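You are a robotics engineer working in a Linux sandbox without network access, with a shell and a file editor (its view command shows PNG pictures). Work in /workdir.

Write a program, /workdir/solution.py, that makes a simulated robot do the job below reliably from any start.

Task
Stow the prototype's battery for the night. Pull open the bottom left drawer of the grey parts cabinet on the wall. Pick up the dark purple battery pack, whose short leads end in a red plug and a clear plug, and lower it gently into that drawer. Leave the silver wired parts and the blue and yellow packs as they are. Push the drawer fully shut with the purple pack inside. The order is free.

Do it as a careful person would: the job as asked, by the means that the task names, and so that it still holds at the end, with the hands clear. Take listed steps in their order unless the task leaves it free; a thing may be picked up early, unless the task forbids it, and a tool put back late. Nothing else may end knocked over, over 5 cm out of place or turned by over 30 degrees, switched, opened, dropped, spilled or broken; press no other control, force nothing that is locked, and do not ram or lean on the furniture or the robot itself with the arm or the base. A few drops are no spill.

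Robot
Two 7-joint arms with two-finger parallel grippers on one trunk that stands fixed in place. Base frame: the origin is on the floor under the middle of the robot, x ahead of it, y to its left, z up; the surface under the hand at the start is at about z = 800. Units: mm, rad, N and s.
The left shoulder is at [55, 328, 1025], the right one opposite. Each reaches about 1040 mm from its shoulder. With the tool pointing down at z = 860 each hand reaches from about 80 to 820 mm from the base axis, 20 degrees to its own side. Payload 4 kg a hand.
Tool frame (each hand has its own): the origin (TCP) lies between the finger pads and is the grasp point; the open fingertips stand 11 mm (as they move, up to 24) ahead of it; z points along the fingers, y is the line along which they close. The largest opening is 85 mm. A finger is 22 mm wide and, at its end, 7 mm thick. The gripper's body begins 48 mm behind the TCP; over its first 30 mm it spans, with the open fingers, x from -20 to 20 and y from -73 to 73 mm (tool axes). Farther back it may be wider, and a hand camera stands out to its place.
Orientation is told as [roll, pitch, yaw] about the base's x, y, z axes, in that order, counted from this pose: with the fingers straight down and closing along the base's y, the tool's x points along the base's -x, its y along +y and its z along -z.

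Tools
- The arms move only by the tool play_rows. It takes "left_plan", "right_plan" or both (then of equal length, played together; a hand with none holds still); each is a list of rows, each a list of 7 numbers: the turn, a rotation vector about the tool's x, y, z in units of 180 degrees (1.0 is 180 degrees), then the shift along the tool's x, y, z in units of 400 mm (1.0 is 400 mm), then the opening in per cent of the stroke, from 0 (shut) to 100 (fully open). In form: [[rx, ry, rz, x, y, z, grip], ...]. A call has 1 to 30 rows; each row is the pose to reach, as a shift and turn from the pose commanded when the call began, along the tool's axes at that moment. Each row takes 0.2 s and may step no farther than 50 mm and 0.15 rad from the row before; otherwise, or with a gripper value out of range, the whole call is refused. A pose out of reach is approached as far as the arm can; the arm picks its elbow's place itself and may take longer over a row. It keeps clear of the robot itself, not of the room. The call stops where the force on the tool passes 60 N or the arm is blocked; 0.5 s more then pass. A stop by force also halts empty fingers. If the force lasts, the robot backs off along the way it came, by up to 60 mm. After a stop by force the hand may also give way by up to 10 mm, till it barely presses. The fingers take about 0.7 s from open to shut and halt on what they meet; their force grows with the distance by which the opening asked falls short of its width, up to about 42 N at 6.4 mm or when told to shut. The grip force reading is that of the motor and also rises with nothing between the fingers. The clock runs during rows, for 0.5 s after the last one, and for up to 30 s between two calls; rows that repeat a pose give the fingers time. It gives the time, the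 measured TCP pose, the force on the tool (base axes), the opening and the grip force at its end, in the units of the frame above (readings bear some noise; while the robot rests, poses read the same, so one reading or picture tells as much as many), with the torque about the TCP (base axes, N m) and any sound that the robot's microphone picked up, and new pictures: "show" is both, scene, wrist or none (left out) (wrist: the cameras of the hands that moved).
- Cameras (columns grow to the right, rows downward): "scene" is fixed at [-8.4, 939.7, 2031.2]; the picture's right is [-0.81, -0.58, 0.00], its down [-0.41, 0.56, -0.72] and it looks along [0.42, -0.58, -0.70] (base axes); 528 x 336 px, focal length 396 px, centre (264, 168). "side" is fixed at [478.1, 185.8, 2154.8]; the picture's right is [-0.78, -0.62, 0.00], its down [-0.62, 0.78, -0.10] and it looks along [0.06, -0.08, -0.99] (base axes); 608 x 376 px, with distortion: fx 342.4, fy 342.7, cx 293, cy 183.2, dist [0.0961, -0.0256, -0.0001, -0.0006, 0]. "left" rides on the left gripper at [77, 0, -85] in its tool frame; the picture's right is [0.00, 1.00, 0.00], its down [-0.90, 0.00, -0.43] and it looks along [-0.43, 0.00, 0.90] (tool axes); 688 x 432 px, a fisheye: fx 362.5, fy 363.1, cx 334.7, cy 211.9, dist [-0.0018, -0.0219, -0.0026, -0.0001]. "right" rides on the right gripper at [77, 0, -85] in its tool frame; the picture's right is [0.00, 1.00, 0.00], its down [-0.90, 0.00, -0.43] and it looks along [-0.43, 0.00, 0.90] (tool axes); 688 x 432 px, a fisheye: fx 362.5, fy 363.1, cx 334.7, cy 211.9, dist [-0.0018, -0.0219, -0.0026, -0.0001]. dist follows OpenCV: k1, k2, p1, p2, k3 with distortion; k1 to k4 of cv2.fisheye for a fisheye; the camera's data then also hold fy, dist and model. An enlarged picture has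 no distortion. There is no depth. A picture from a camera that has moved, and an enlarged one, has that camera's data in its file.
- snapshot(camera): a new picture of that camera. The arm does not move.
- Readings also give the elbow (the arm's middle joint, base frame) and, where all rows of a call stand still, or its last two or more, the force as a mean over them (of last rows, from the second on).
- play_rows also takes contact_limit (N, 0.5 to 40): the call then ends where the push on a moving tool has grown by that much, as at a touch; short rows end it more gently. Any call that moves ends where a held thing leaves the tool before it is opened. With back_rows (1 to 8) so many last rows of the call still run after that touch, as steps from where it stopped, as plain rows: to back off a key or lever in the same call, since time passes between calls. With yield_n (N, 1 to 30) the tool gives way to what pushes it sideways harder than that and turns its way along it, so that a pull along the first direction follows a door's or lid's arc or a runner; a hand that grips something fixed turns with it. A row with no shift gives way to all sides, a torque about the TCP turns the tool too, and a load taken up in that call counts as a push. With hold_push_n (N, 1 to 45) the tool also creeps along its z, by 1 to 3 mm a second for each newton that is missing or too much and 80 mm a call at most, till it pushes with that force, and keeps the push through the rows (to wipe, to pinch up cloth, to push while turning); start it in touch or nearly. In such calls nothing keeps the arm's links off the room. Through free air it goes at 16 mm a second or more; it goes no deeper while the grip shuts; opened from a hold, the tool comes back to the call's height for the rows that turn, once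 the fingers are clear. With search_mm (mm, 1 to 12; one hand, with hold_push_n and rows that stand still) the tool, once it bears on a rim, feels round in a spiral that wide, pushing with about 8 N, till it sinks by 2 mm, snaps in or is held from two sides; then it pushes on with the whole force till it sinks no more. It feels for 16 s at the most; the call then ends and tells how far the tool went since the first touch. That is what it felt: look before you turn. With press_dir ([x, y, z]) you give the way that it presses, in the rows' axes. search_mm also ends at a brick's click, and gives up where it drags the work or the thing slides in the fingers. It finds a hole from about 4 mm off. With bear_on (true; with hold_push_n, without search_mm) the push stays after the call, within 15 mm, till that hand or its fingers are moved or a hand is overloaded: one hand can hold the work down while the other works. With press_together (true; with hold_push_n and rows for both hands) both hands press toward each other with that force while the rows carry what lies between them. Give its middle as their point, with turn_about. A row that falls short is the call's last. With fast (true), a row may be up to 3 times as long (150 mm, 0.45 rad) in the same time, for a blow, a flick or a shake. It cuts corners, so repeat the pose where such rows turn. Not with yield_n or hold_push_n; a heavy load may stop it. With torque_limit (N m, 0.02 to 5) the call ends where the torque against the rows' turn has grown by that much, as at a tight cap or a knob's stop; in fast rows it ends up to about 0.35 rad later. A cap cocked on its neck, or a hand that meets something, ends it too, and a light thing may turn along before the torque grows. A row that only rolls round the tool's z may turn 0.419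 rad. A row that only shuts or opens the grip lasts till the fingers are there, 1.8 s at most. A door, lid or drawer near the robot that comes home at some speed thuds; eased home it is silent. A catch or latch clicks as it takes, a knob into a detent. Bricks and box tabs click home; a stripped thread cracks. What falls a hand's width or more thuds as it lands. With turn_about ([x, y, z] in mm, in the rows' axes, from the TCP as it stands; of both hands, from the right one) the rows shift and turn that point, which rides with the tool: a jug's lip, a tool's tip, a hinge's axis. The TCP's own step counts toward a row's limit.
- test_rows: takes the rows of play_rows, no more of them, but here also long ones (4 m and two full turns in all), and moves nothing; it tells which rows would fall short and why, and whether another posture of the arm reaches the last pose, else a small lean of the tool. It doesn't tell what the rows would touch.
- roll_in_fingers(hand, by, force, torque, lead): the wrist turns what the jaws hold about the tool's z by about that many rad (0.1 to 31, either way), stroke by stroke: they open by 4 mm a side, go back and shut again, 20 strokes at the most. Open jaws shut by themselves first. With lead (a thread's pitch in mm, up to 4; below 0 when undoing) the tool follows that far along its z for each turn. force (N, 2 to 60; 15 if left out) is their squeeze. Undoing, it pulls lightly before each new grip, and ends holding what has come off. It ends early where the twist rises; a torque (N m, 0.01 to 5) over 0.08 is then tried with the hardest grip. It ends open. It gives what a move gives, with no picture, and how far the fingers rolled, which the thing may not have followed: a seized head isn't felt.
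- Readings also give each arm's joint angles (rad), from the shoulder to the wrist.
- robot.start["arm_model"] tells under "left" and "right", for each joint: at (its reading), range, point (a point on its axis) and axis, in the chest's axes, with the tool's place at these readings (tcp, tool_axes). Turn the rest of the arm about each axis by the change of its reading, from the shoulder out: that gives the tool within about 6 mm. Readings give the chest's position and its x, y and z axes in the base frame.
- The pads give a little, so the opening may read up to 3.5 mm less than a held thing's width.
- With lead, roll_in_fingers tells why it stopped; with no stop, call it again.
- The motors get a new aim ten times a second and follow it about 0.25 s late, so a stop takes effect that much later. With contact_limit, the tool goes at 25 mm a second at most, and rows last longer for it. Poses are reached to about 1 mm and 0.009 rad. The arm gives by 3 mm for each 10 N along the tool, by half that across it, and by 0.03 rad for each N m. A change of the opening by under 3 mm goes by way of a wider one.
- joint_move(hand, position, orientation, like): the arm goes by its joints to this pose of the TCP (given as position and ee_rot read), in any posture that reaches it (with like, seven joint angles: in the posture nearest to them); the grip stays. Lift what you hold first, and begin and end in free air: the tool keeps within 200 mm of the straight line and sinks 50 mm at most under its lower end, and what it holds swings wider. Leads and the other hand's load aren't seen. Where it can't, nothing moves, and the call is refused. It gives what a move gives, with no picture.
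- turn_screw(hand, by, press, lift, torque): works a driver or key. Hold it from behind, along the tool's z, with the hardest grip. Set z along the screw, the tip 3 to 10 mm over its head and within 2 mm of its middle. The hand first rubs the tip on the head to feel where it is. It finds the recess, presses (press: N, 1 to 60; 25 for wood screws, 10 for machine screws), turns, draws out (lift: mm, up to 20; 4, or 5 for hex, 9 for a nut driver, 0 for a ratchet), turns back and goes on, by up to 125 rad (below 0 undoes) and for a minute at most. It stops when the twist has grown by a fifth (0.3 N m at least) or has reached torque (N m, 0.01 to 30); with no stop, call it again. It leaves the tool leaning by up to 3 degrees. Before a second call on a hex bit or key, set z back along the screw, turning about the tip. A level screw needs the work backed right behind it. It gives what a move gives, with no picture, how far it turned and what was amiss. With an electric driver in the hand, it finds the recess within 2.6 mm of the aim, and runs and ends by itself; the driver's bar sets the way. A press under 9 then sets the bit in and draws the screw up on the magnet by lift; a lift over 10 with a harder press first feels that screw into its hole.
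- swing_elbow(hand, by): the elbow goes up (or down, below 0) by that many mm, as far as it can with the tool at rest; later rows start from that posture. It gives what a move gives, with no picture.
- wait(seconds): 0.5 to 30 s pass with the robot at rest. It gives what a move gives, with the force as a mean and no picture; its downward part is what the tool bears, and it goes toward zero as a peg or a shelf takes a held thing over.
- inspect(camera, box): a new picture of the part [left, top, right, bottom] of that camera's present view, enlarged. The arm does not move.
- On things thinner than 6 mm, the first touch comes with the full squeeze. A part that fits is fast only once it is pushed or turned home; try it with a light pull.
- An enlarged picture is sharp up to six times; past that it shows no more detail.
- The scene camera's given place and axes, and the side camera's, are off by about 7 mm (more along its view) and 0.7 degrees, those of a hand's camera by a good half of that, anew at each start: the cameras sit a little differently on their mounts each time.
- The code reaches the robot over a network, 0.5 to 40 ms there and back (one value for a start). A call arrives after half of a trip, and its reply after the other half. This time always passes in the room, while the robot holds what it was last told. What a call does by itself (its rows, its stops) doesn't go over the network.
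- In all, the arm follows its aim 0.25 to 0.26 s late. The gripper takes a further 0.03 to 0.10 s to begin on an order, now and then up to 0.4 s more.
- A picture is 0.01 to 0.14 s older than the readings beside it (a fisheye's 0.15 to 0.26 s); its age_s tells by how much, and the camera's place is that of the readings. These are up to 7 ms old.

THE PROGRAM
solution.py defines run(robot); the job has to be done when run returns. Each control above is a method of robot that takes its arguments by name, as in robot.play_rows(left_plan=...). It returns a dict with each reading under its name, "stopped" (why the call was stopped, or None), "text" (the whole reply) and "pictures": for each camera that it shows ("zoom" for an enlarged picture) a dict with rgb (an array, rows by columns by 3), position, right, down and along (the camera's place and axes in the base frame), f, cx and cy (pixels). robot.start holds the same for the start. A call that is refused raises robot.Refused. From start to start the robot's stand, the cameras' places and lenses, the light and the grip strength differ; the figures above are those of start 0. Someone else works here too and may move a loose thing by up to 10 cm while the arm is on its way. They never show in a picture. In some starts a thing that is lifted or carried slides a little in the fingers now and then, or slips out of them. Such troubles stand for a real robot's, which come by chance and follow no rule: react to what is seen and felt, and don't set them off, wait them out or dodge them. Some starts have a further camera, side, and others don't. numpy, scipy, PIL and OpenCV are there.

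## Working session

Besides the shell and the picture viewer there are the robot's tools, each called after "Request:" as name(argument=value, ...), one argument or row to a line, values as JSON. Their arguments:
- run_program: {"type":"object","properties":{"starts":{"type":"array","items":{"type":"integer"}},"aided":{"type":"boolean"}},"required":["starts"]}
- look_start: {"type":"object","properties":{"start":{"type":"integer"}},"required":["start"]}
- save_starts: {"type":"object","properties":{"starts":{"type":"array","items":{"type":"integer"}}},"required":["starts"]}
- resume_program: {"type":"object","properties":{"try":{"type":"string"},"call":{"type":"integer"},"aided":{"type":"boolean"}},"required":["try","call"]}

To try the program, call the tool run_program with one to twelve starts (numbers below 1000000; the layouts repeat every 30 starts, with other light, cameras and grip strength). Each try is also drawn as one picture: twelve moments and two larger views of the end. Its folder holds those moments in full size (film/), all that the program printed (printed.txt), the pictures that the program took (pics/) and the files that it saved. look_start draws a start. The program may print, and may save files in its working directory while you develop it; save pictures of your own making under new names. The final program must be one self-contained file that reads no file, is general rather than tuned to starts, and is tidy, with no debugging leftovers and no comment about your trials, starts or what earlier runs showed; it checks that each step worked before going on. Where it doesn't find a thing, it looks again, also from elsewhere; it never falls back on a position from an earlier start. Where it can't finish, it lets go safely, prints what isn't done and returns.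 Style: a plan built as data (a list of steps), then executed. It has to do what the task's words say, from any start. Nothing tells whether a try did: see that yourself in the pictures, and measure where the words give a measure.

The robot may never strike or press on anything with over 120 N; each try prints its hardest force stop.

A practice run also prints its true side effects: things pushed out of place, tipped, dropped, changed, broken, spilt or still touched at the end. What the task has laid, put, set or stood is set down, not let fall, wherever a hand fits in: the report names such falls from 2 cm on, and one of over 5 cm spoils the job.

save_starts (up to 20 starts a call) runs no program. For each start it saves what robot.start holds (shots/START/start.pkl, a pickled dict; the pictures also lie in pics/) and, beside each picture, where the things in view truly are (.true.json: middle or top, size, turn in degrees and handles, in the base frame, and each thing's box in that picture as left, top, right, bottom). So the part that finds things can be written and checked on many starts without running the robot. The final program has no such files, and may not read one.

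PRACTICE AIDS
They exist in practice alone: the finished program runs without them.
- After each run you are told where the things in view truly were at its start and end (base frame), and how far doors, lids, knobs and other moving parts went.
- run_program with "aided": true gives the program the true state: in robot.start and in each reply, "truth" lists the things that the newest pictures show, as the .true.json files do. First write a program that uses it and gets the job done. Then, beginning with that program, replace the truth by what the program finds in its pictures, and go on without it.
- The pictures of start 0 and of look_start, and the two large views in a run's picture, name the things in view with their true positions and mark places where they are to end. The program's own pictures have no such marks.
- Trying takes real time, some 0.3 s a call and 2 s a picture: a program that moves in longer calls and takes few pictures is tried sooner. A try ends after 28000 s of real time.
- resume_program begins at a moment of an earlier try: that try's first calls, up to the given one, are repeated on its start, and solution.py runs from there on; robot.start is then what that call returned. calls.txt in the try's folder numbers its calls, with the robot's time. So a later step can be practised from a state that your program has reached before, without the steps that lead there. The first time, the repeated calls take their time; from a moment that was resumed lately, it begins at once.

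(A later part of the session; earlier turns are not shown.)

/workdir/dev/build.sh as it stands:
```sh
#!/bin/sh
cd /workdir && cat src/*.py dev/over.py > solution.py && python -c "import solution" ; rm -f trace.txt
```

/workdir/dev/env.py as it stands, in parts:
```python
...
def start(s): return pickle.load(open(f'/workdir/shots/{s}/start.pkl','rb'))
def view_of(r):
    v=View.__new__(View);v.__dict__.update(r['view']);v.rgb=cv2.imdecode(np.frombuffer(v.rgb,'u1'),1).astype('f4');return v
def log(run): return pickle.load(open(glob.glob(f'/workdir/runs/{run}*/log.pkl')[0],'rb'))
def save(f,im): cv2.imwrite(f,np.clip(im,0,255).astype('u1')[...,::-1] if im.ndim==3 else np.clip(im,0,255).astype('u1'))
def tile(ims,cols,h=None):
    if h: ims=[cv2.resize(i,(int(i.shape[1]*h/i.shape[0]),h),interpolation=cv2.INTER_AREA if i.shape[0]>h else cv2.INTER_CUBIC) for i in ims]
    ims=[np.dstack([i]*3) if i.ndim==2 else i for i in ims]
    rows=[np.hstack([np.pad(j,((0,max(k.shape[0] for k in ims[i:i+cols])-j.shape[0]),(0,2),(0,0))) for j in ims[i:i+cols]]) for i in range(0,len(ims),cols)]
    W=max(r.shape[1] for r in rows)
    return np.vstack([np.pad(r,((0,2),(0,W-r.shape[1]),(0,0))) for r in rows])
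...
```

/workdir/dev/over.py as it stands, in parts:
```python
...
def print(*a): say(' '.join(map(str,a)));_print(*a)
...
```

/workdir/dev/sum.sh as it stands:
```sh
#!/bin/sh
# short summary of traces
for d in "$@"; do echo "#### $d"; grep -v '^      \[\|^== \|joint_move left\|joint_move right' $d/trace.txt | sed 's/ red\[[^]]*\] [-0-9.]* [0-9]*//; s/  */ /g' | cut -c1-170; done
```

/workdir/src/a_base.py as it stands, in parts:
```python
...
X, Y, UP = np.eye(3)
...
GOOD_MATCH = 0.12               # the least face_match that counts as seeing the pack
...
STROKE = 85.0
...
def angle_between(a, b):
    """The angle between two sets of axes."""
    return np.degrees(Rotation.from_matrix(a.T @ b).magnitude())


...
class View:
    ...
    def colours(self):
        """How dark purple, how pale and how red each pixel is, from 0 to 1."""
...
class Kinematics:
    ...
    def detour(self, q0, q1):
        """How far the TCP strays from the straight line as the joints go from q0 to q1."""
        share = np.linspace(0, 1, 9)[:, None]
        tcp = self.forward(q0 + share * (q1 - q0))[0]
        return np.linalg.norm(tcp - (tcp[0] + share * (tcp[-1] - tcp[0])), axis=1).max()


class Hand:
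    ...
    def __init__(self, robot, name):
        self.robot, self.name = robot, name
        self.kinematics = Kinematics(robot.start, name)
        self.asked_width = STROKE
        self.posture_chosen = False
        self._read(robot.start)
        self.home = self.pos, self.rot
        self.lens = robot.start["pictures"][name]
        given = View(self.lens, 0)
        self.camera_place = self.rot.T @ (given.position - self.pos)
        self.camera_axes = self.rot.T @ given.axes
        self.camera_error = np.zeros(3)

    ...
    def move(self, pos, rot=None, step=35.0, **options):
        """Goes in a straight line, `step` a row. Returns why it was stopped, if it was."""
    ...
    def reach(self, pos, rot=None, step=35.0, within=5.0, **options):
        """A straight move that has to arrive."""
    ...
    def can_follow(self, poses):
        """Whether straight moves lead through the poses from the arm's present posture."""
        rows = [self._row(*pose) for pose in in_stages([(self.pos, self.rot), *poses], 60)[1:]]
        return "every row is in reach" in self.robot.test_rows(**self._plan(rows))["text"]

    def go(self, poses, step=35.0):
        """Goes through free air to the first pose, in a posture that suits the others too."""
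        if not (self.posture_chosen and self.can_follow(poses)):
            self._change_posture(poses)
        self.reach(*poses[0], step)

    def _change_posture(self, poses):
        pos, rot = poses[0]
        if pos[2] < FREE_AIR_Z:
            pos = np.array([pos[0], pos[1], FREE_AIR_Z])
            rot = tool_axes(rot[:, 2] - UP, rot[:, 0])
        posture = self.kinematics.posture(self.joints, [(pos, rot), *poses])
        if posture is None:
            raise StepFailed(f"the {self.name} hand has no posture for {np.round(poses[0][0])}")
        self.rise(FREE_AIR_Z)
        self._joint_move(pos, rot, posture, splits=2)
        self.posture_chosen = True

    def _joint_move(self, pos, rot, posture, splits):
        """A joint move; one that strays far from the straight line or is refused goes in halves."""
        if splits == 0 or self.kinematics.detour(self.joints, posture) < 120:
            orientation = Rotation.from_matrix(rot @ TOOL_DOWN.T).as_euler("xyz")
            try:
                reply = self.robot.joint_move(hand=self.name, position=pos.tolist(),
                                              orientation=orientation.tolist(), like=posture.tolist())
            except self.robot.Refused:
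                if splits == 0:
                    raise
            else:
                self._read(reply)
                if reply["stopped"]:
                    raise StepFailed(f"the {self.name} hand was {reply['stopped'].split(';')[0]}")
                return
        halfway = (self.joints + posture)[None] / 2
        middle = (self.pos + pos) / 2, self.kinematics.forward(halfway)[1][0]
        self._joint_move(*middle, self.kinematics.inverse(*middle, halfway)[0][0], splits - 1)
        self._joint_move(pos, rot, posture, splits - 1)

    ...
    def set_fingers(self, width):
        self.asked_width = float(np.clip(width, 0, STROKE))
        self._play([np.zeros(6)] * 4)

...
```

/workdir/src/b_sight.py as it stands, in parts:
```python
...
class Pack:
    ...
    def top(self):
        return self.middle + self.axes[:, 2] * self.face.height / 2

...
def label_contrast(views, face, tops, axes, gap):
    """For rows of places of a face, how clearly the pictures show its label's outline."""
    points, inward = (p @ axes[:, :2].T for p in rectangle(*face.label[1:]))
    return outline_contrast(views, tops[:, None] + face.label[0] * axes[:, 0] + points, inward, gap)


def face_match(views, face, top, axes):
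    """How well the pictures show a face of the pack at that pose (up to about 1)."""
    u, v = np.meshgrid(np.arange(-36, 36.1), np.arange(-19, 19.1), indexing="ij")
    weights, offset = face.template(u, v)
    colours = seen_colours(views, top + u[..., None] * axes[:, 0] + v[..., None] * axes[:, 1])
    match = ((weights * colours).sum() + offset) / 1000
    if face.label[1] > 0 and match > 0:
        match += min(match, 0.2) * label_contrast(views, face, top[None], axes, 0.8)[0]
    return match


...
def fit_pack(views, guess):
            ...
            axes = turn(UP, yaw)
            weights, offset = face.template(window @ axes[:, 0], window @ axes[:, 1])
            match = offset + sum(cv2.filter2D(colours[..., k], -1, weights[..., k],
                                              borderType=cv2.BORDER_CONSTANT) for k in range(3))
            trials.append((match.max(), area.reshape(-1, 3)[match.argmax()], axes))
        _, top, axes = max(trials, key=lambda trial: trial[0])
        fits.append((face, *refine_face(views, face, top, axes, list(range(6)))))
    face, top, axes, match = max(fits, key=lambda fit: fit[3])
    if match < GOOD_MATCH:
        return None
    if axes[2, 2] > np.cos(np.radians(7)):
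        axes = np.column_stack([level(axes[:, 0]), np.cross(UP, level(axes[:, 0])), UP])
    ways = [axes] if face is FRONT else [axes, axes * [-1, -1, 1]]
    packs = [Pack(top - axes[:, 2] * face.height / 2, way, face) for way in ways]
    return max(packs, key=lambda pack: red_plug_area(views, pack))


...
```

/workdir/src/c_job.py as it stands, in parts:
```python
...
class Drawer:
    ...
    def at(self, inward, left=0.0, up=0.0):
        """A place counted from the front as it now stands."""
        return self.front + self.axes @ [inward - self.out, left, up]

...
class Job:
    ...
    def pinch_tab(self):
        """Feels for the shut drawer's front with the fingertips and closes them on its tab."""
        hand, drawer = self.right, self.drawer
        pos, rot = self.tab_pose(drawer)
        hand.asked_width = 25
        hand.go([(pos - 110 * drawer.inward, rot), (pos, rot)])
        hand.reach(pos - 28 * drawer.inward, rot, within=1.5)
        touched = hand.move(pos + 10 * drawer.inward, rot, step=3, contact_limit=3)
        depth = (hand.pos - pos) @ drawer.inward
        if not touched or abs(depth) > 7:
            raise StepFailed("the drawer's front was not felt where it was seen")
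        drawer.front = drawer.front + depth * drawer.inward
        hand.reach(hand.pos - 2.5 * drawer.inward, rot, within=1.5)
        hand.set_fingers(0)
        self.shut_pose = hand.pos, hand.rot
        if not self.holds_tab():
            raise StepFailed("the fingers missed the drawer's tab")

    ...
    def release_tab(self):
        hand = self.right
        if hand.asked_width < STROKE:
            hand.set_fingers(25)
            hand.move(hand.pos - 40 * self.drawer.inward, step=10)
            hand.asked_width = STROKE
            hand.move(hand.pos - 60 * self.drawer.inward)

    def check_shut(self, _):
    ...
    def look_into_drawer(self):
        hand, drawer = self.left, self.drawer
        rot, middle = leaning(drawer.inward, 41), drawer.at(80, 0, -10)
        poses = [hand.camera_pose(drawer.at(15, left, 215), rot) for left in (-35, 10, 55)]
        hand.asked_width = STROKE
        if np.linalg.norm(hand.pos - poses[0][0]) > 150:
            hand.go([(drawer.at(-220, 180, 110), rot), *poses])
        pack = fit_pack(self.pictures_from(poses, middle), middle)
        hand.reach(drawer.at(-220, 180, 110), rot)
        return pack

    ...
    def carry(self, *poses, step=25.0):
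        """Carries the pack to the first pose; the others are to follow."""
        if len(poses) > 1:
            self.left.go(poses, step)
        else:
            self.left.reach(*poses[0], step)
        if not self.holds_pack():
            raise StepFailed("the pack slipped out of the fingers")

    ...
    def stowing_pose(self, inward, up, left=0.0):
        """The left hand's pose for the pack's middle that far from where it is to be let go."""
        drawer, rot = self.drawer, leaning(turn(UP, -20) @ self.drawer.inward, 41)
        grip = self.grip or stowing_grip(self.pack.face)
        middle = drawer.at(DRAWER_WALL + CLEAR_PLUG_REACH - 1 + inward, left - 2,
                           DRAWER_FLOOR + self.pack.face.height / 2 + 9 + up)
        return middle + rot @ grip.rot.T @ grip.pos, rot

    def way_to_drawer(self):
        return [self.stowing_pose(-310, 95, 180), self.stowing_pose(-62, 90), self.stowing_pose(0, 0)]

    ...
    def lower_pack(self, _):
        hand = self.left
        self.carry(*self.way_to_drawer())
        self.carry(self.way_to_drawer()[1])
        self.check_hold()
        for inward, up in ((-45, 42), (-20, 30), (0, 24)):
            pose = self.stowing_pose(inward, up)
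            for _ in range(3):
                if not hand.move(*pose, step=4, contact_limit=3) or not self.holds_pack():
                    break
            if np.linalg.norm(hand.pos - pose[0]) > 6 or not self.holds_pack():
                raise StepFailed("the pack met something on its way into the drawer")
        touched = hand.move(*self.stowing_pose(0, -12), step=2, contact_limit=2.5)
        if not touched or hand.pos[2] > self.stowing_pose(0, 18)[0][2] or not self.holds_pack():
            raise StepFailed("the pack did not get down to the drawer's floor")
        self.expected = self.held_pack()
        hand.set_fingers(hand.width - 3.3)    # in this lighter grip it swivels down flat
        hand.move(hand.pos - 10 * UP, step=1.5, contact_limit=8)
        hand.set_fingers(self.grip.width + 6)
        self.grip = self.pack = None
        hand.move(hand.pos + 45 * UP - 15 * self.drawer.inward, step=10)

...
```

View /workdir/runs/020_start19/film.png

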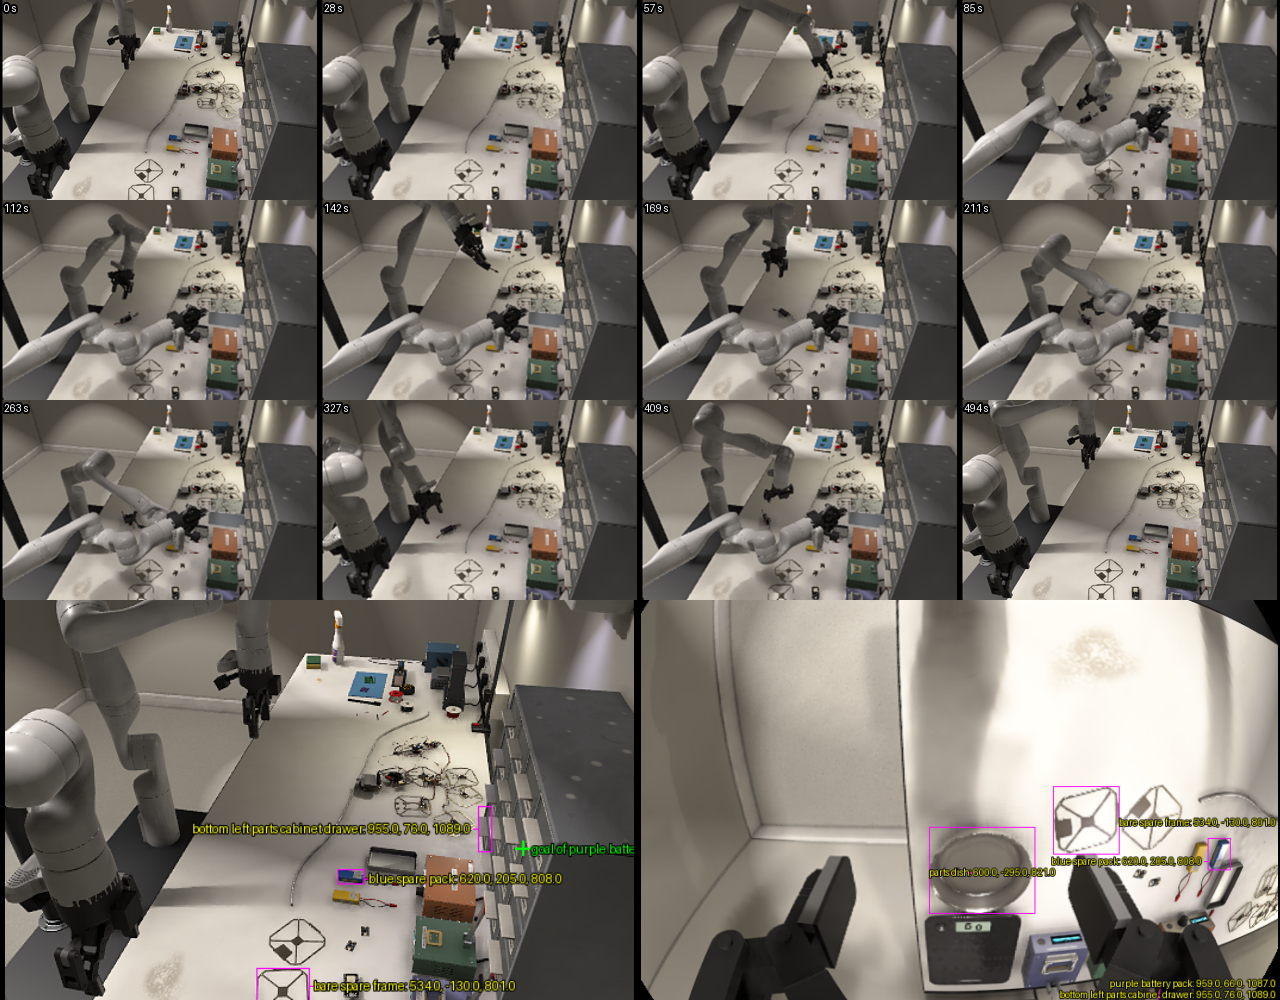

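```bash
cd /workdir && grep "\[6[5-9]\]\|\[7[0-9]\]\|\[8[01]\]" runs/020_start19/trace.txt | cut -c1-130 | sed 's/ F\[[^]]*\]//'; grep -h "l \[ 82[0-9].*STOP" runs/019*/trace.txt runs/020*/trace.txt | sed 's/.* q/q/'; grep -h "r \[ 72[0-9].*STOP" runs/019*/trace.txt runs/020*/trace.txt | sed 's/.* q/q/'; python - <<'E'
exec(open('dev/env.py').read())
print(np.array(start(0)['arm_model']['left']['range']).T)
L=log('020_start19');print([r['n'] for r in L if r['tag']=='pick_up_pack'])
ims=[]
for r in [r for r in L if r['tag']=='pick_up_pack'][1::3]:
    v=view_of(r);ims+= [v.rgb,v.colours[...,[2,1,0]]*255]
save('view/a.png',tile(ims,4,380))
E
```

```text
      [65] l [363.7 321.  944.7] w44.8 q[ 2.1 -1.6  1.4  1.6  0.5  1.7  1.4] el1034.4 
      [66] l [366.8 319.5 870.5] w44.8 q[ 2.  -1.7  1.4  1.7  0.6  1.7  1.5] el983.2 
      [68] l [355.6 308.4 836.8] w44.8 q[ 2.  -1.7  1.5  1.7  0.7  1.7  1.5] el956.2 
      [69] l [355.7 308.5 837. ] w15.9 q[ 2.  -1.7  1.5  1.7  0.7  1.7  1.5] el958.5 
      [70] l [355.3 308.2 898.3] w15.9 q[ 2.  -1.6  1.4  1.7  0.6  1.7  1.4] el999.5 
== [70] 121.9s lower the pack into the drawer
      [72] l [ 517.8  255.5 1221. ] w15.9 q[ 1.4 -0.3  1.   1.7  0.3  0.9 -0.1] el1427.6 
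      [73] l [ 763.5   77.9 1214.3] w15.9 q[ 3.1 -0.9  1.6  0.7  1.3  1.4 -0.4] el1303.0 
      [75] l [ 782.7   77.  1168.1] w15.9 q[ 3.  -0.9  1.6  0.8  1.3  1.3 -0.4] el1284.2 
      [76] l [ 806.3   77.4 1155.1] w15.9 q[ 3.1 -1.   1.7  0.8  1.3  1.3 -0.4] el1269.2 
      [77] l [ 809.1   77.9 1154.4] w15.9 q[ 3.1 -1.   1.7  0.7  1.3  1.3 -0.4] el1268.8 
   [77] left hand out of reach, approached as far as the arm can: row 2 (row 2: joint 1 at its end (1 is at the shoulder); short b
== [77] 137.8s free the left hand
      [78] l [ 800.6   80.5 1172.7] w15.9 q[ 3.1 -0.9  1.7  0.7  1.3  1.3 -0.4] el1278.7 
   [78] left hand out of reach, approached as far as the arm can: row 3 (row 3: joint 1 at its end (1 is at the shoulder); short b
      [79] l [ 535.8  254.6 1214.1] w15.9 q[ 2.  -0.7  1.   1.7  1.   1.3 -0.6] el1346.3 
   [81] stopped: stopped in row 18 (left hand): the held thing left the tool; the commanded pose 
      [81] l [369.7 303.7 910.7] w0.0 q[ 2.1 -1.8  1.1  1.7  0.7  1.8  1.1] el916.1 STOP
   [81] heard: thud
== [81] 145.8s free the left hand
q[ 0.2  0.8 -0.6  0.6  0.6  1.  -0.3] el1312.1 STOP
q[ 0.6  0.9  1.   0.7 -0.9  1.1  0.3] el1295.3 STOP
q[ 0.6  0.9  1.   0.7 -0.9  1.1  0.3] el1292.8 STOP
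q[-2.6 -0.9 -2.1  0.7 -1.   1.1  0.3] el1285.6 STOP
q[-2.5 -0.9 -2.1  0.7 -1.   1.1  0.3] el1284.1 STOP
q[ 0.1  0.8 -0.7  0.7  0.7  1.  -0.2] el1309.1 STOP
q[ 0.1  0.8 -0.6  0.7  0.6  1.  -0.2] el1312.8 STOP
q[ 0.5  0.8  0.7  0.7 -0.7  1.1  0.3] el1311.4 STOP
q[ 0.1  0.8 -0.6  0.7  0.5  1.  -0.2] el1311.4 STOP
q[-0.3  1.3 -1.5  1.7  3.1  0.6  2.9] el1145.8 STOP
q[ 1.   1.6  2.   1.7  0.  -1.5  2.8] el991.7 STOP
q[-0.3  1.3 -1.5  1.7  3.1  0.6  2.9] el1139.1 STOP
q[-0.3  1.3 -1.5  1.7  3.1  0.6  2.9] el1133.4 STOP
q[ 1.   1.7  2.   1.7  0.  -1.5  2.7] el984.3 STOP
q[-0.3  1.3 -1.5  1.7  3.1  0.6  3. ] el1128.2 STOP
q[ 1.   1.6  2.   1.8  0.  -1.5  2.7] el985.9 STOP
q[-0.3  1.3 -1.5  1.7  3.1  0.6  3. ] el1127.3 STOP
[[-3.05 -2.2  -3.05  0.03 -3.05 -2.04 -3.05]
 [ 3.05  2.2   3.05  2.53  3.05  2.04  3.05]]
[67, 125, 145, 169, 245, 265]
```

View /workdir/view/a.png

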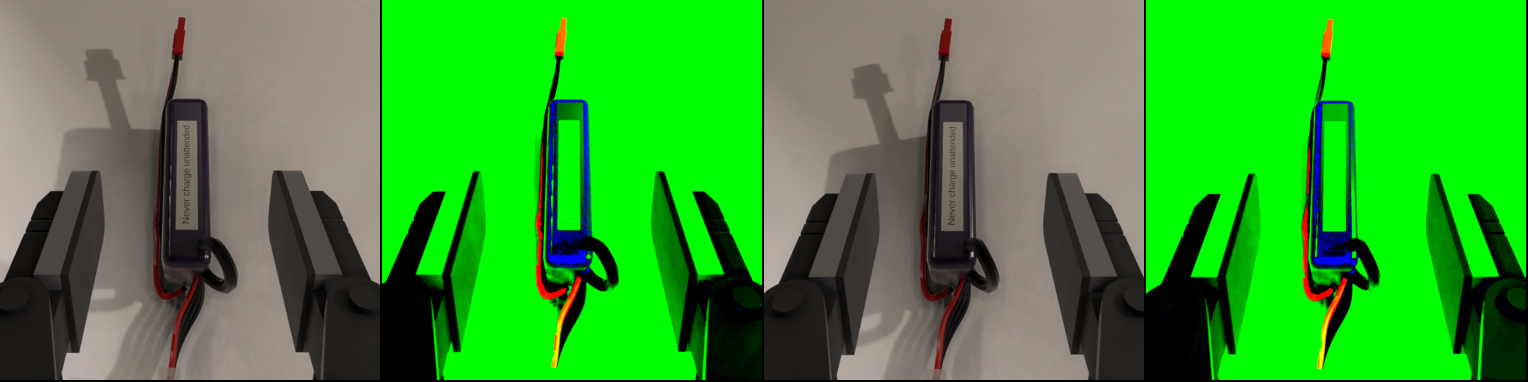

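```bash
cd /workdir && python - <<'E'
p='src/a_base.py';s=open(p).read()
s=s.replace('''    def go(self, poses, step=35.0):
        """Goes through free air to the first pose, in a posture that suits the others too."""
        if not (self.posture_chosen and self.can_follow(poses)):
            self._change_posture(poses)
        self.reach(*poses[0], step)
''','''    def go(self, poses, step=35.0, straight=False):
        """Goes through free air to the first pose, in a posture that suits the others too.

        The elbow wanders on long straight moves, so those are made only when asked for."""
        pos, rot = poses[0]
        near = np.linalg.norm(pos - self.pos) < 150 and angle_between(rot, self.rot) < 50
        if not ((near or straight) and self.can_follow(poses)):
            try:
                self._change_posture(poses)
            except self.robot.Refused:
                if not self.can_follow(poses):
                    raise
        self.reach(pos, rot, step)
''')
s=s.replace('''        self.posture_chosen = False
''','').replace('''        self.posture_chosen = True
''','')
s=s.replace('self.kinematics.detour(self.joints, posture) < 120','self.kinematics.detour(self.joints, posture) < 90')
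open(p,'w').write(s)

p='src/b_sight.py';s=open(p).read()
s=s.replace('''def face_match(views, face, top, axes):
    """How well the pictures show a face of the pack at that pose (up to about 1)."""
''','''def colour_match(views, face, top, axes):
    """How well the pictures' colours fit a face of the pack at that pose (up to about 1)."""
''')
s=s.replace('''    match = ((weights * colours).sum() + offset) / 1000
    if face.label[1] > 0 and match > 0:
        match += min(match, 0.2) * label_contrast(views, face, top[None], axes, 0.8)[0]
    return match
''','''    return ((weights * colours).sum() + offset) / 1000


def face_match(views, face, top, axes):
    """The colour match, plus the label's outline, which shows even under a sheen."""
    outline = label_contrast(views, face, top[None], axes, 0.8)[0] if face.label[1] else 0
    return colour_match(views, face, top, axes) + 0.3 * outline
''')
s=s.replace('''    if match < GOOD_MATCH:
        return None''','''    if match < GOOD_MATCH or colour_match(views, face, top, axes) < GOOD_MATCH / 3:
        return None''')
open(p,'w').write(s)

p='src/c_job.py';s=open(p).read()
s=s.replace('''        hand.set_fingers(hand.width - 3.3)    # in this lighter grip it swivels down flat
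        hand.move(hand.pos - 10 * UP, step=1.5, contact_limit=8)
''','')
s=s.replace('self.left.go(poses, step)','self.left.go(poses, step, straight=True)')
s=s.replace('self.stowing_pose(-310, 95, 180)','self.stowing_pose(-200, 95, 190)')
s=s.replace('drawer.at(-220, 180, 110)','drawer.at(-130, 195, 110)')
s=s.replace('''        hand.asked_width = STROKE
        hand.go([hand.home])
''','''        """Backs away from the cabinet, then goes to where the hand began."""
        hand.asked_width = STROKE
        gap = (self.drawer.front - hand.pos) @ self.drawer.inward
        if gap < 200:
            hand.move(hand.pos - (230 - gap) * self.drawer.inward)
        hand.go([hand.home])
''')
s=s.replace('''        hand.go([(pos - 110 * drawer.inward, rot), (pos, rot)])
''','''        if np.linalg.norm(hand.pos - pos) > 150:
            hand.go([(pos - 210 * drawer.inward, rot), (pos, rot)])
''')
open(p,'w').write(s)
E
dev/build.sh
```

```text
(no output)
```

Request:
run_program(
  starts=[19,21,22,23],
  aided=true,
)

```text
start 19: the program ran to its end; ended at 500 s after 248 calls; force stops 0; side effects: none; picture: runs/021_start19/film.png
truly, at the start (base frame, mm): bottom left parts cabinet drawer middle [955.0, 76.0, 1089.0], slid to 0.0 (shut 0.0, open 125.0); purple battery pack middle [619.0, 605.0, 843.0], turned -88.0 degrees; bottom left parts cabinet drawer inside top [956.0, 76.0, 1072.0], turned -90.0 degrees; parts dish middle [600.0, -295.0, 821.0], turned -90.0 degrees; bare spare frame middle [534.0, -130.0, 801.0], turned -20.0 degrees; red battery plug middle [608.0, 541.0, 846.0], turned 162.0 degrees; blue spare pack middle [620.0, 205.0, 808.0], turned 0.0 degrees
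truly, at the end (base frame, mm): bottom left parts cabinet drawer middle [955.0, 76.0, 1089.0], slid to -0.0 (shut 0.0, open 125.0); purple battery pack middle [959.0, 71.0, 1086.0], turned -26.0 degrees; bottom left parts cabinet drawer inside top [957.0, 76.0, 1072.0], turned -90.0 degrees; parts dish middle [600.0, -295.0, 821.0], turned -90.0 degrees; bare spare frame middle [534.0, -130.0, 801.0], turned -20.0 degrees; blue spare pack middle [620.0, 205.0, 808.0], turned 0.0 degrees
truly, parts that move: bottom left parts cabinet drawer slides from 0 (shut) to 125 (open) mm: 0 at the start, 0 to 124.8 on the way, -0 at the end; programmer start key slides from 0 (shut) to 2 (open) mm: -0 at the start, -0 to -0 on the way, -0 at the end; programmer press arm turns from 0 (shut) to 100 (open) degrees: 100 at the start, 100 to 100 on the way, 100 at the end; third third parts cabinet drawer slides from 0 (shut) to 125 (open) mm: 0 at the start, 0 to 0 on the way, 0 at the end; bottom third parts cabinet drawer slides from 0 (shut) to 125 (open) mm: 0 at the start, 0 to 0 on the way, 0 at the end; third right parts cabinet drawer slides from 0 (shut) to 125 (open) mm: 0 at the start, 0 to 0 on the way, 0 at the end; sensor tester start key slides from 0 (shut) to 2 (open) mm: -0 at the start, -0 to -0 on the way, -0 at the end; sensor tester press arm turns from 0 (shut) to 100 (open) degrees: 100 at the start, 100 to 100 on the way, 100 at the end
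Could not lower the pack into the drawer: the left hand was stopped (left hand): the held thing left the tool.
Could not stand the pack on a clear patch: it found no way there; nothing moved.
Could not stand the pack on a clear patch: the pack is no longer where it was seen.
Could not see how the pack stands: the pack does not stand ready to be taken to the open drawer.
Could not stand the pack on a clear patch: the left hand was stopped in row 23 (left hand): the held thing left the tool.
The purple pack is in the bottom left drawer, and the drawer is shut.

start 21: the program ran to its end; ended at 229 s after 114 calls; force stops 0; side effects: none; picture: runs/021_start21/film.png
truly, at the start (base frame, mm): bottom left parts cabinet drawer middle [955.0, 76.0, 1089.0], slid to 0.0 (shut 0.0, open 125.0); purple battery pack middle [619.0, 605.0, 843.0], turned -88.0 degrees; parts dish middle [600.0, -295.0, 821.0], turned -90.0 degrees; bare spare frame middle [534.0, -130.0, 801.0], turned -20.0 degrees; red battery plug middle [608.0, 541.0, 846.0], turned 162.0 degrees; blue spare pack middle [620.0, 205.0, 808.0], turned 0.0 degrees
truly, at the end (base frame, mm): bottom left parts cabinet drawer middle [955.0, 76.0, 1089.0], slid to 0.0 (shut 0.0, open 125.0); purple battery pack middle [961.0, 60.0, 1086.0], turned -20.0 degrees; parts dish middle [600.0, -295.0, 821.0], turned -90.0 degrees; bare spare frame middle [534.0, -130.0, 801.0], turned -20.0 degrees; blue spare pack middle [620.0, 205.0, 808.0], turned 0.0 degrees
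truly, parts that move: bottom left parts cabinet drawer slides from 0 (shut) to 125 (open) mm: 0 at the start, 0 to 124.8 on the way, 0 at the end; parts scale tare button slides from 0 (shut) to 2 (open) mm: -0 at the start, -0 to -0 on the way, -0 at the end; programmer press arm turns from 0 (shut) to 100 (open) degrees: 100 at the start, 100 to 100 on the way, 100 at the end; third third parts cabinet drawer slides from 0 (shut) to 125 (open) mm: 0 at the start, 0 to 0 on the way, 0 at the end; bottom third parts cabinet drawer slides from 0 (shut) to 125 (open) mm: 0 at the start, 0 to 0 on the way, 0 at the end; third right parts cabinet drawer slides from 0 (shut) to 125 (open) mm: 0 at the start, 0 to 0 on the way, 0 at the end; bottom right parts cabinet drawer slides from 0 (shut) to 125 (open) mm: 0 at the start, 0 to 0 on the way, 0 at the end; programmer start key slides from 0 (shut) to 2 (open) mm: -0 at the start, -0 to -0 on the way, -0 at the end
The purple pack is in the bottom left drawer, and the drawer is shut.

start 22: the program ran to its end; ended at 226 s after 113 calls; force stops 0; side effects: none; picture: runs/021_start22/film.png
truly, at the start (base frame, mm): bottom left parts cabinet drawer middle [955.0, 76.0, 1089.0], slid to 0.0 (shut 0.0, open 125.0); purple battery pack middle [619.0, 605.0, 843.0], turned -88.0 degrees; bottom left parts cabinet drawer inside top [956.0, 76.0, 1072.0], turned -90.0 degrees; parts dish middle [600.0, -295.0, 821.0], turned -90.0 degrees; bare spare frame middle [534.0, -130.0, 801.0], turned -20.0 degrees; red battery plug middle [608.0, 541.0, 846.0], turned 162.0 degrees; blue spare pack middle [620.0, 205.0, 808.0], turned 0.0 degrees
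truly, at the end (base frame, mm): bottom left parts cabinet drawer middle [955.0, 76.0, 1089.0], slid to 0.0 (shut 0.0, open 125.0); purple battery pack middle [963.0, 74.0, 1086.0], turned -24.0 degrees; bottom left parts cabinet drawer inside top [956.0, 76.0, 1072.0], turned -90.0 degrees; parts dish middle [600.0, -295.0, 821.0], turned -90.0 degrees; bare spare frame middle [534.0, -130.0, 801.0], turned -20.0 degrees; blue spare pack middle [620.0, 205.0, 808.0], turned 0.0 degrees
truly, parts that move: bottom left parts cabinet drawer slides from 0 (shut) to 125 (open) mm: 0 at the start, 0 to 124.8 on the way, 0 at the end; parts scale tare button slides from 0 (shut) to 2 (open) mm: -0 at the start, -0 to -0 on the way, -0 at the end; programmer start key slides from 0 (shut) to 2 (open) mm: -0 at the start, -0 to -0 on the way, -0 at the end; programmer press arm turns from 0 (shut) to 100 (open) degrees: 100 at the start, 100 to 100 on the way, 100 at the end; third third parts cabinet drawer slides from 0 (shut) to 125 (open) mm: 0 at the start, 0 to 0 on the way, 0 at the end; bottom third parts cabinet drawer slides from 0 (shut) to 125 (open) mm: 0 at the start, 0 to 0 on the way, 0 at the end; third right parts cabinet drawer slides from 0 (shut) to 125 (open) mm: 0 at the start, 0 to 0 on the way, 0 at the end; sensor tester start key slides from 0 (shut) to 2 (open) mm: -0 at the start, -0 to -0 on the way, -0 at the end
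The purple pack is in the bottom left drawer, and the drawer is shut.

start 23: the program ran to its end; ended at 227 s after 114 calls; force stops 0; side effects: none; picture: runs/021_start23/film.png
truly, at the start (base frame, mm): bottom left parts cabinet drawer middle [955.0, 76.0, 1089.0], slid to 0.0 (shut 0.0, open 125.0); purple battery pack middle [619.0, 605.0, 843.0], turned -88.0 degrees; bottom left parts cabinet drawer inside top [956.0, 76.0, 1072.0], turned -90.0 degrees; parts dish middle [600.0, -295.0, 821.0], turned -90.0 degrees; bare spare frame middle [534.0, -130.0, 801.0], turned -20.0 degrees; red battery plug middle [608.0, 541.0, 846.0], turned 162.0 degrees; blue spare pack middle [620.0, 205.0, 808.0], turned 0.0 degrees
truly, at the end (base frame, mm): bottom left parts cabinet drawer middle [955.0, 76.0, 1089.0], slid to 0.0 (shut 0.0, open 125.0); purple battery pack middle [960.0, 72.0, 1086.0], turned -26.0 degrees; bottom left parts cabinet drawer inside top [956.0, 76.0, 1072.0], turned -90.0 degrees; parts dish middle [600.0, -295.0, 821.0], turned -90.0 degrees; bare spare frame middle [534.0, -130.0, 801.0], turned -20.0 degrees; blue spare pack middle [620.0, 205.0, 808.0], turned 0.0 degrees
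truly, parts that move: bottom left parts cabinet drawer slides from 0 (shut) to 125 (open) mm: 0 at the start, 0 to 124.8 on the way, 0 at the end; parts scale tare button slides from 0 (shut) to 2 (open) mm: -0 at the start, -0 to -0 on the way, -0 at the end; programmer press arm turns from 0 (shut) to 100 (open) degrees: 100 at the start, 100 to 100 on the way, 100 at the end; third third parts cabinet drawer slides from 0 (shut) to 125 (open) mm: 0 at the start, 0 to 0 on the way, 0 at the end; bottom third parts cabinet drawer slides from 0 (shut) to 125 (open) mm: 0 at the start, 0 to 0 on the way, 0 at the end; third right parts cabinet drawer slides from 0 (shut) to 125 (open) mm: 0 at the start, 0 to 0 on the way, 0 at the end; programmer start key slides from 0 (shut) to 2 (open) mm: -0 at the start, -0 to -0 on the way, -0 at the end; sensor tester start key slides from 0 (shut) to 2 (open) mm: -0 at the start, -0 to -0 on the way, -0 at the end
The purple pack is in the bottom left drawer, and the drawer is shut.
```

```bash
cd /workdir && dev/sum.sh runs/021_start19; grep "joint_move\|^==" runs/021_start22/trace.txt | cut -c1-110; grep -h "refused\|test_rows\|out of reach" runs/021_start2*/trace.txt | cut -c1-200;  grep -h "l \[ 82[0-9].*STOP\|r \[ 72[0-9].*STOP" runs/021*/trace.txt | sed 's/.* q/q/'
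```

```text
#### runs/021_start19
 drawer [ 880.9 75. 1106.1] 0.93 0.0
 fit_pack [618. 612. 856.] -> front[620.9 603.5 843.5] -87.1 t0 m0.91 | D0.0 pur[619 605 843] -88.0 0
 last look front[620. 602.5 843.5] -86.8 t0 m0.90 | D0.0 pur[619 605 843] -88.0 0 cle[616 676 848] -151.0 86
 drawer [ 880.9 75. 1106.1] -0.09 124.7
 fit_pack [350. 290. 814.] -> spine[350. 288.5 813.6] -127.9 t0 m0.52 | D124.7 pur[350 289 814] -128.0 89 cle[398 342 814] -129.0 64
 last look spine[349.6 288.8 813.6] -127.4 t0 m0.51 | D124.8 pur[350 289 814] -128.0 89 cle[398 342 814] -129.0 64
 [79] test_rows: left hand would fall short: row 3, 4 (row 3: joint 1 at its end (1 is at the shoulder); short by 4.0 mm and 0.0 rad; another posture of the arm reaches t
 [80] heard: thud
 [81] stopped: stopped (left hand): the held thing left the tool; the commanded pose is now the
Could not lower the pack into the drawer: the left hand was stopped (left hand): the held thing left the tool.
 fit_pack [356.5 297.9 830. ] -> back[407.6 262.1 809. ] 116.7 t0 m0.46 | D124.8 pur[417 275 810] 151.0 171 cle[480 241 805] -145.0 97
 fit_pack [407.6 262.1 809. ] -> back[384.5 314.5 771.5] -64.4 t0 m0.75 | D124.7 pur[380 306 810] -54.0 171 cle[338 364 805] 9.0 97
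 [98] test_rows: left hand would fall short: row 4, 5 (row 4: joint 6, 7 at its end (1 is at the shoulder); short by 10.0 mm and 0.401 rad; another posture of the arm rea
 [99] refused joint_move: it found no way there; nothing moved
 [100] test_rows: left hand would fall short: row 4, 5 (row 4: joint 6, 7 at its end (1 is at the shoulder); short by 10.0 mm and 0.419 rad; another posture of the arm re
Could not stand the pack on a clear patch: it found no way there; nothing moved.
 fit_pack [384.5 314.5 771.5] -> back[409. 297.5 822.8] -134.0 t23 m0.69 | D124.8 pur[403 300 810] -121.0 171 cle[440 361 805] -57.0 97
 fit_pack [409. 297.5 822.8] -> back[415.9 266.2 829.2] 135.4 t22 m0.28 | D124.8 pur[410 277 810] 157.0 172 cle[476 249 807] -142.0 95
 last look back[404.1 280. 829.2] 155.2 t22 m0.41 | D124.8 pur[410 277 811] 158.0 172 cle[476 250 807] -143.0 96
Could not stand the pack on a clear patch: the pack is no longer where it was seen.
 fit_pack [415.9 266.2 829.2] -> back[411.6 274.9 808.2] 157.7 t0 m1.00 | D124.8 pur[410 277 811] 158.0 172 cle[476 250 807] -143.0 96
 last look back[412.1 276. 808.2] 157.6 t0 m1.09 | D124.8 pur[410 277 811] 158.0 172 cle[476 250 807] -143.0 96
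 fit_pack [350. 290. 814.] -> front[328.9 246.4 813. ] 58.5 t0 m0.27 | D124.6 pur[329 246 812] 57.0 17 cle[290 186 819] 3.0 73
 fit_pack [328.9 246.4 813. ] -> front[329.8 246.4 809.3] 59.1 t0 m0.28 | D124.7 pur[329 246 812] 57.0 17 cle[290 186 819] 3.0 73
Could not see how the pack stands: the pack does not stand ready to be taken to the open drawer.
 [162] test_rows: left hand would fall short: row 4, 5 (row 4: joint 6, 7 at its end (1 is at the shoulder); short by 13.0 mm and 0.733 rad; another posture of the arm re
 last look front[328. 247.3 809.3] 60.3 t0 m0.75 | D124.7 pur[329 246 812] 57.0 17 cle[290 186 819] 3.0 73
 [172] stopped: stopped in row 23 (left hand): the held thing left the tool; the commanded pose 
Could not stand the pack on a clear patch: the left hand was stopped in row 23 (left hand): the held thing left the tool.
 fit_pack [345.6 277.8 830. ] -> front[318.3 263.6 812.4] 119.0 t0 m0.46 | D124.7 pur[318 266 812] 116.0 17 cle[349 201 819] 62.0 73
 last look front[316.9 265.3 812.4] 120.0 t0 m0.62 | D124.7 pur[318 266 812] 116.0 17 cle[349 201 819] 62.0 73
 fit_pack [350. 290. 814.] -> spine[348.3 291.6 812.7] -127.5 t0 m0.52 | D124.7 pur[348 293 814] -127.0 90 cle[397 345 814] -92.0 64
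 last look spine[347.4 291.7 812.7] -127.3 t0 m0.51 | D124.7 pur[348 293 814] -127.0 90 cle[397 345 814] -92.0 64
 held spine[ 777.2 74.9 1187.4] -20.0 t18 -> slide [ 2.6 -1. -9.8] c0.72 | D124.7 pur[ 777 76 1183] -21.0 90 cle[ 719 105 1213] 4.0 40 [1157.0, 1209.0]
 before fingers 22.0: D124.6 pur[ 839 75 1097] -21.0 91 cle[ 781 105 1127] 4.0 40 [1072.0, 1123.0]
 fit_pack [ 836.2 75.1 1096.1] -> spine[ 835.3 69.2 1088.6] -25.9 t0 m0.48 | D124.7 pur[ 834 71 1086] -27.0 90 cle[ 774 109 1087] 7.0 64
 [235] heard: click
 [243] refused joint_move: it found no way there; nothing moved
 [243] refused joint_move: it found no way there; nothing moved
The purple pack is in the bottom left drawer, and the drawer is shut.
== [0] 0s check the hand cameras
== [2] 0s find the bottom left drawer
   [3] joint_move right [ 457. -233. 1132.] [-0.4  0.2 -1.4  1.8  0.9  1.4  1.8]
   [4] joint_move right [ 540. -131. 1135.] [-0.1  0.1 -1.   2.1  1.6  0.8  1.2]
   [9] joint_move right [ 569.  -15. 1129.] [-0.1  0.6 -1.2  1.3  0.8  1.2  1.2]
   [10] joint_move right [ 600.    1. 1122.] [-0.5  0.8 -1.4  1.5  0.4  0.6  0.6]
   [11] joint_move right [ 631.   17. 1114.] [-0.4  0.6 -1.1  1.9 -0.2 -0.2 -0.2]
   [12] joint_move right [ 661.   32. 1106.] [ 0.9  0.8 -0.1  1.6 -1.2 -1.3 -0.8]
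== [17] 31.3s take the right hand back
   [19] joint_move right [ 511. -102. 1118.] [ 1.4  0.6  0.5  1.5 -2.2 -1.4 -0.9]
   [20] joint_move right [ 374. -335. 1130.] [ 1.6 -0.3  1.3  1.6 -2.9 -1.6 -0.3]
== [21] 40.7s find the purple pack
   [22] joint_move left [ 397.  299. 1090.] [-0.1 -0.2 -0.2  2.  -0.   0.9 -0.1]
   [25] joint_move left [ 397.  579. 1090.] [-0.5  0.   0.4  1.8 -0.4  1.1  1. ]
   [28] joint_move left [ 587.  579. 1090.] [-0.4  0.4  0.2  1.3 -0.3  1.1  0.7]
   [31] joint_move left [ 567.  299. 1090.] [ 0.1  0.2 -0.   1.6  0.   0.9 -0.1]
   [34] joint_move left [ 582.  665. 1030.] [-0.6  0.6  0.   1.1 -0.   1.2  0.1]
== [40] 73.0s stand the pack on a clear patch
== [54] 99.6s pull the drawer open
   [55] joint_move right [ 441. -239. 1123.] [ 1.5 -0.2  0.7  1.9 -2.3 -1.2 -0.7]
   [56] joint_move right [ 509. -143. 1117.] [ 1.4 -0.1  0.8  2.2 -1.8 -0.5 -0.5]
   [57] joint_move right [ 577.  -47. 1111.] [ 0.5  0.2  0.3  2.  -1.5  0.5 -0.2]
   [58] joint_move right [ 645.   49. 1105.] [ 0.4  0.6 -0.   2.  -2.7  1.1  1.3]
== [65] 129.6s see how the pack stands
   [67] joint_move left [ 402.  255. 1030.] [-0.5  0.3 -0.7  1.7 -0.   1.3  2. ]
== [73] 141.3s pick the pack up
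== [80] 155.2s lower the pack into the drawer
== [91] 178.5s see that the pack lies inside
== [98] 189.5s take the left hand clear
   [99] joint_move left [ 374.  335. 1130.] [ 1.8 -0.5  1.2  1.6  0.5  1.7  2.5]
== [100] 199.4s push the drawer shut
== [105] 211.8s see that the drawer is shut
== [109] 217.6s take the right hand clear
   [111] joint_move right [ 512.  -99. 1118.] [ 1.7  0.6  1.2  1.6 -2.7 -1.1 -0.6]
   [112] joint_move right [ 374. -335. 1130.] [ 1.6 -0.3  1.3  1.6 -2.9 -1.6 -0.3]
q[ 0.3  0.7 -0.   1.7 -2.6  0.9  1.2] el1343.3 STOP
q[ 0.2  0.8 -0.2  0.7  0.1  1.  -0. ] el1327.5 STOP
q[ 0.4  0.7  0.   1.7 -2.7  0.9  1.3] el1342.6 STOP
q[ 0.2  0.8 -0.2  0.7  0.1  1.  -0. ] el1322.8 STOP
q[ 0.3  0.7 -0.   1.7 -2.5  0.9  1.2] el1341.1 STOP
q[ 0.2  0.8 -0.2  0.7  0.1  1.  -0. ] el1325.5 STOP
q[ 0.4  0.7  0.1  1.7 -2.6  1.   1.2] el1343.1 STOP
q[ 0.2  0.8 -0.2  0.7  0.2  0.9 -0. ] el1327.4 STOP
```

```bash
cd /workdir && sed -n '/\[77\] l/,/\[130\]/p' runs/021_start19/trace.txt | grep -v "fit_pack\|test_rows\|Could" | sed 's/ F\[[^]]*\]//' | cut -c1-105 | head -48; python - <<'E'
exec(open('dev/env.py').read())
L=log('021_start19');ims=[]
for r in L:
    if 78<r['n']<125:
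        t=r['truth'].get('purple battery pack',{});print(r['n'],r['tag'],t.get('centre'),t.get('yaw'));ims.append(view_of(r).rgb)
save('view/a.png',tile(ims[:12],6,250))
E
```

```text
      [77] l [363.5 306.6 837.1] w16.1 q[ 2.1 -1.7  1.6  1.7  0.7  1.6  1.6] el985.2 
      [78] l [363.6 307.5 897.1] w16.1 q[ 2.1 -1.6  1.5  1.7  0.5  1.7  1.5] el1023.7 
== [78] 151.1s lower the pack into the drawer
      [80] l [ 363.7  306.9 1029.8] w0.0 q[ 2.1 -1.1  1.3  1.7  0.5  1.7  1.4] el1203.5 
   [80] heard: thud
   [81] stopped: stopped (left hand): the held thing left the tool; the commanded pose is now the
   [81] joint_move left [ 496.  288. 1126.] [ 2.1 -1.1  1.3  1.7  0.5  1.7  1.4]
== [81] 153.8s free the left hand
      [82] l [ 363.7  307.1 1029.7] w11.9 q[ 2.1 -1.1  1.3  1.7  0.5  1.7  1.4] el1201.6 
== [82] 155.3s find the purple pack
      [84] l [416.4 270.4 957.8] w85.4 q[ 2.2 -1.1  1.4  1.7  0.7  1.5  1.3] el1206.9 
      [86] l [365.5 309.3 953.3] w85.4 q[ 2.1 -1.1  1.3  1.9  0.7  1.5  1.3] el1204.2 
      [88] l [313.4 348.7 956. ] w85.4 q[ 1.9 -1.2  1.2  2.   0.6  1.6  1.4] el1197.8 
      [90] l [ 312.   347.  1030.3] w85.4 q[ 1.9 -1.   1.1  1.9  0.5  1.7  1.3] el1262.0 
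   [91] joint_move left [ 468.  234. 1030.] [ 2.4 -0.9  1.4  1.5  0.7  1.7  1.3]
      [92] l [467.  232.9 935.3] w85.4 q[ 2.4 -1.2  1.5  1.6  0.7  1.5  1.3] el1196.1 
      [94] l [416.1 274.1 934.6] w85.4 q[ 2.2 -1.2  1.4  1.8  0.7  1.5  1.3] el1195.9 
      [96] l [364.  312.9 936.2] w85.4 q[ 2.1 -1.2  1.4  1.9  0.7  1.5  1.3] el1202.0 
== [97] 171.8s stand the pack on a clear patch
      [99] l [ 364.7  312.5 1030.9] w85.4 q[ 2.  -0.9  1.2  1.8  0.6  1.6  1.3] el1277.7 
   [99] refused joint_move: it found no way there; nothing moved
== [100] 178.7s free the left hand
== [100] 178.7s find the purple pack
   [101] joint_move left [ 319.  327. 1030.] [ 1.4 -0.2  0.9  2.1  0.4  1.3 -1.8]
      [102] l [320.9 326.3 896.4] w85.4 q[ 1.3  0.2  0.9  2.4  0.4  0.6 -1.9] el1433.0 
      [104] l [380.6 300.1 901.2] w85.4 q[ 1.2  0.3  0.8  2.2  0.3  0.7 -1.8] el1419.2 
      [106] l [440.3 276.6 895. ] w85.4 q[ 1.   0.5  0.8  2.   0.2  0.7 -1.6] el1397.7 
      [108] l [ 437.5  277.7 1029.5] w85.4 q[ 1.   0.2  0.8  1.8  0.1  1.2 -1.5] el1435.0 
   [109] joint_move left [ 401.  363. 1030.] [ 0.2 -0.1  0.3  2.  -0.   1.   0.2]
      [110] l [399.6 362.8 948.6] w85.4 q[ 0.2 -0.   0.4  2.4 -0.3  0.4  0.5] el1445.0 
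      [112] l [396.  299.5 948.6] w85.4 q[ 0.1 -0.1 -0.   2.4 -0.   0.4  0. ] el1444.2 
      [114] l [389.  232.5 949.5] w85.4 q[ 0.1 -0.  -0.2  2.3  0.3  0.4 -0.6] el1446.6 
== [115] 210.1s stand the pack on a clear patch
      [116] l [ 389.9  233.5 1029.6] w54.1 q[ 0.1 -0.1 -0.2  2.1  0.1  0.9 -0.3] el1445.6 
   [117] joint_move left [ 407.  263. 1030.] [-0.8  0.8 -1.9  1.8  0.9  1.6  2.7]
      [118] l [405.6 263.2 968.4] w54.1 q[-0.8  0.8 -1.8  2.1  1.   1.4  2.5] el1326.3 
      [119] l [407.9 262.1 892.2] w54.1 q[-0.7  0.9 -1.6  2.2  1.2  1.3  2.3] el1302.6 
 last look back[404.1 280.  829.2] 155.2 t22 m0.41 | D124.8 pur[410 277 811] 158.0 172 cle[476 250 807] -
== [120] 229.0s free the left hand
      [121] l [407.8 263.4 921.4] w54.1 q[-0.7  0.8 -1.7  2.2  1.1  1.3  2.4] el1311.0 
      [122] l [409.1 262.2 971.5] w54.1 q[-0.7  0.8 -1.8  2.   1.   1.4  2.6] el1320.2 
== [122] 232.1s find the purple pack
      [123] l [ 408.5  262.4 1029.7] w85.3 q[-0.8  0.8 -1.9  1.8  0.9  1.6  2.7] el1330.8 
   [124] joint_move left [ 414.  332. 1030.] [-1.3  0.6 -1.8  1.9  0.7  1.2 -0.5]
      [125] l [414.3 332.5 955.4] w85.3 q[-1.4  0.6 -1.8  2.3  1.   0.7 -0.8] el1386.5 
      [127] l [400.4 268.2 956.6] w85.3 q[-1.3  0.4 -1.8  2.3  0.9  0.6 -0.9] el1414.1 
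      [129] l [393.7 205.6 954.5] w85.3 q[-0.9  0.3 -1.6  2.3  0.8  0.6 -1.1] el1432.7 
== [130] 248.0s stand the pack on a clear patch
85 find_pack [404.0, 260.0, 810.0] 103.0
87 find_pack [411.0, 266.0, 810.0] 127.0
89 find_pack [417.0, 275.0, 810.0] 151.0
93 find_pack [393.0, 310.0, 810.0] -84.0
95 find_pack [384.0, 309.0, 810.0] -66.0
97 find_pack [380.0, 306.0, 810.0] -54.0
103 find_pack [409.0, 289.0, 810.0] -159.0
105 find_pack [407.0, 295.0, 810.0] -140.0
107 find_pack [403.0, 300.0, 810.0] -121.0
111 find_pack [402.0, 258.0, 810.0] 103.0
113 find_pack [412.0, 266.0, 810.0] 135.0
115 find_pack [410.0, 277.0, 810.0] 157.0
120 stand_pack [410.0, 277.0, 811.0] 158.0
```

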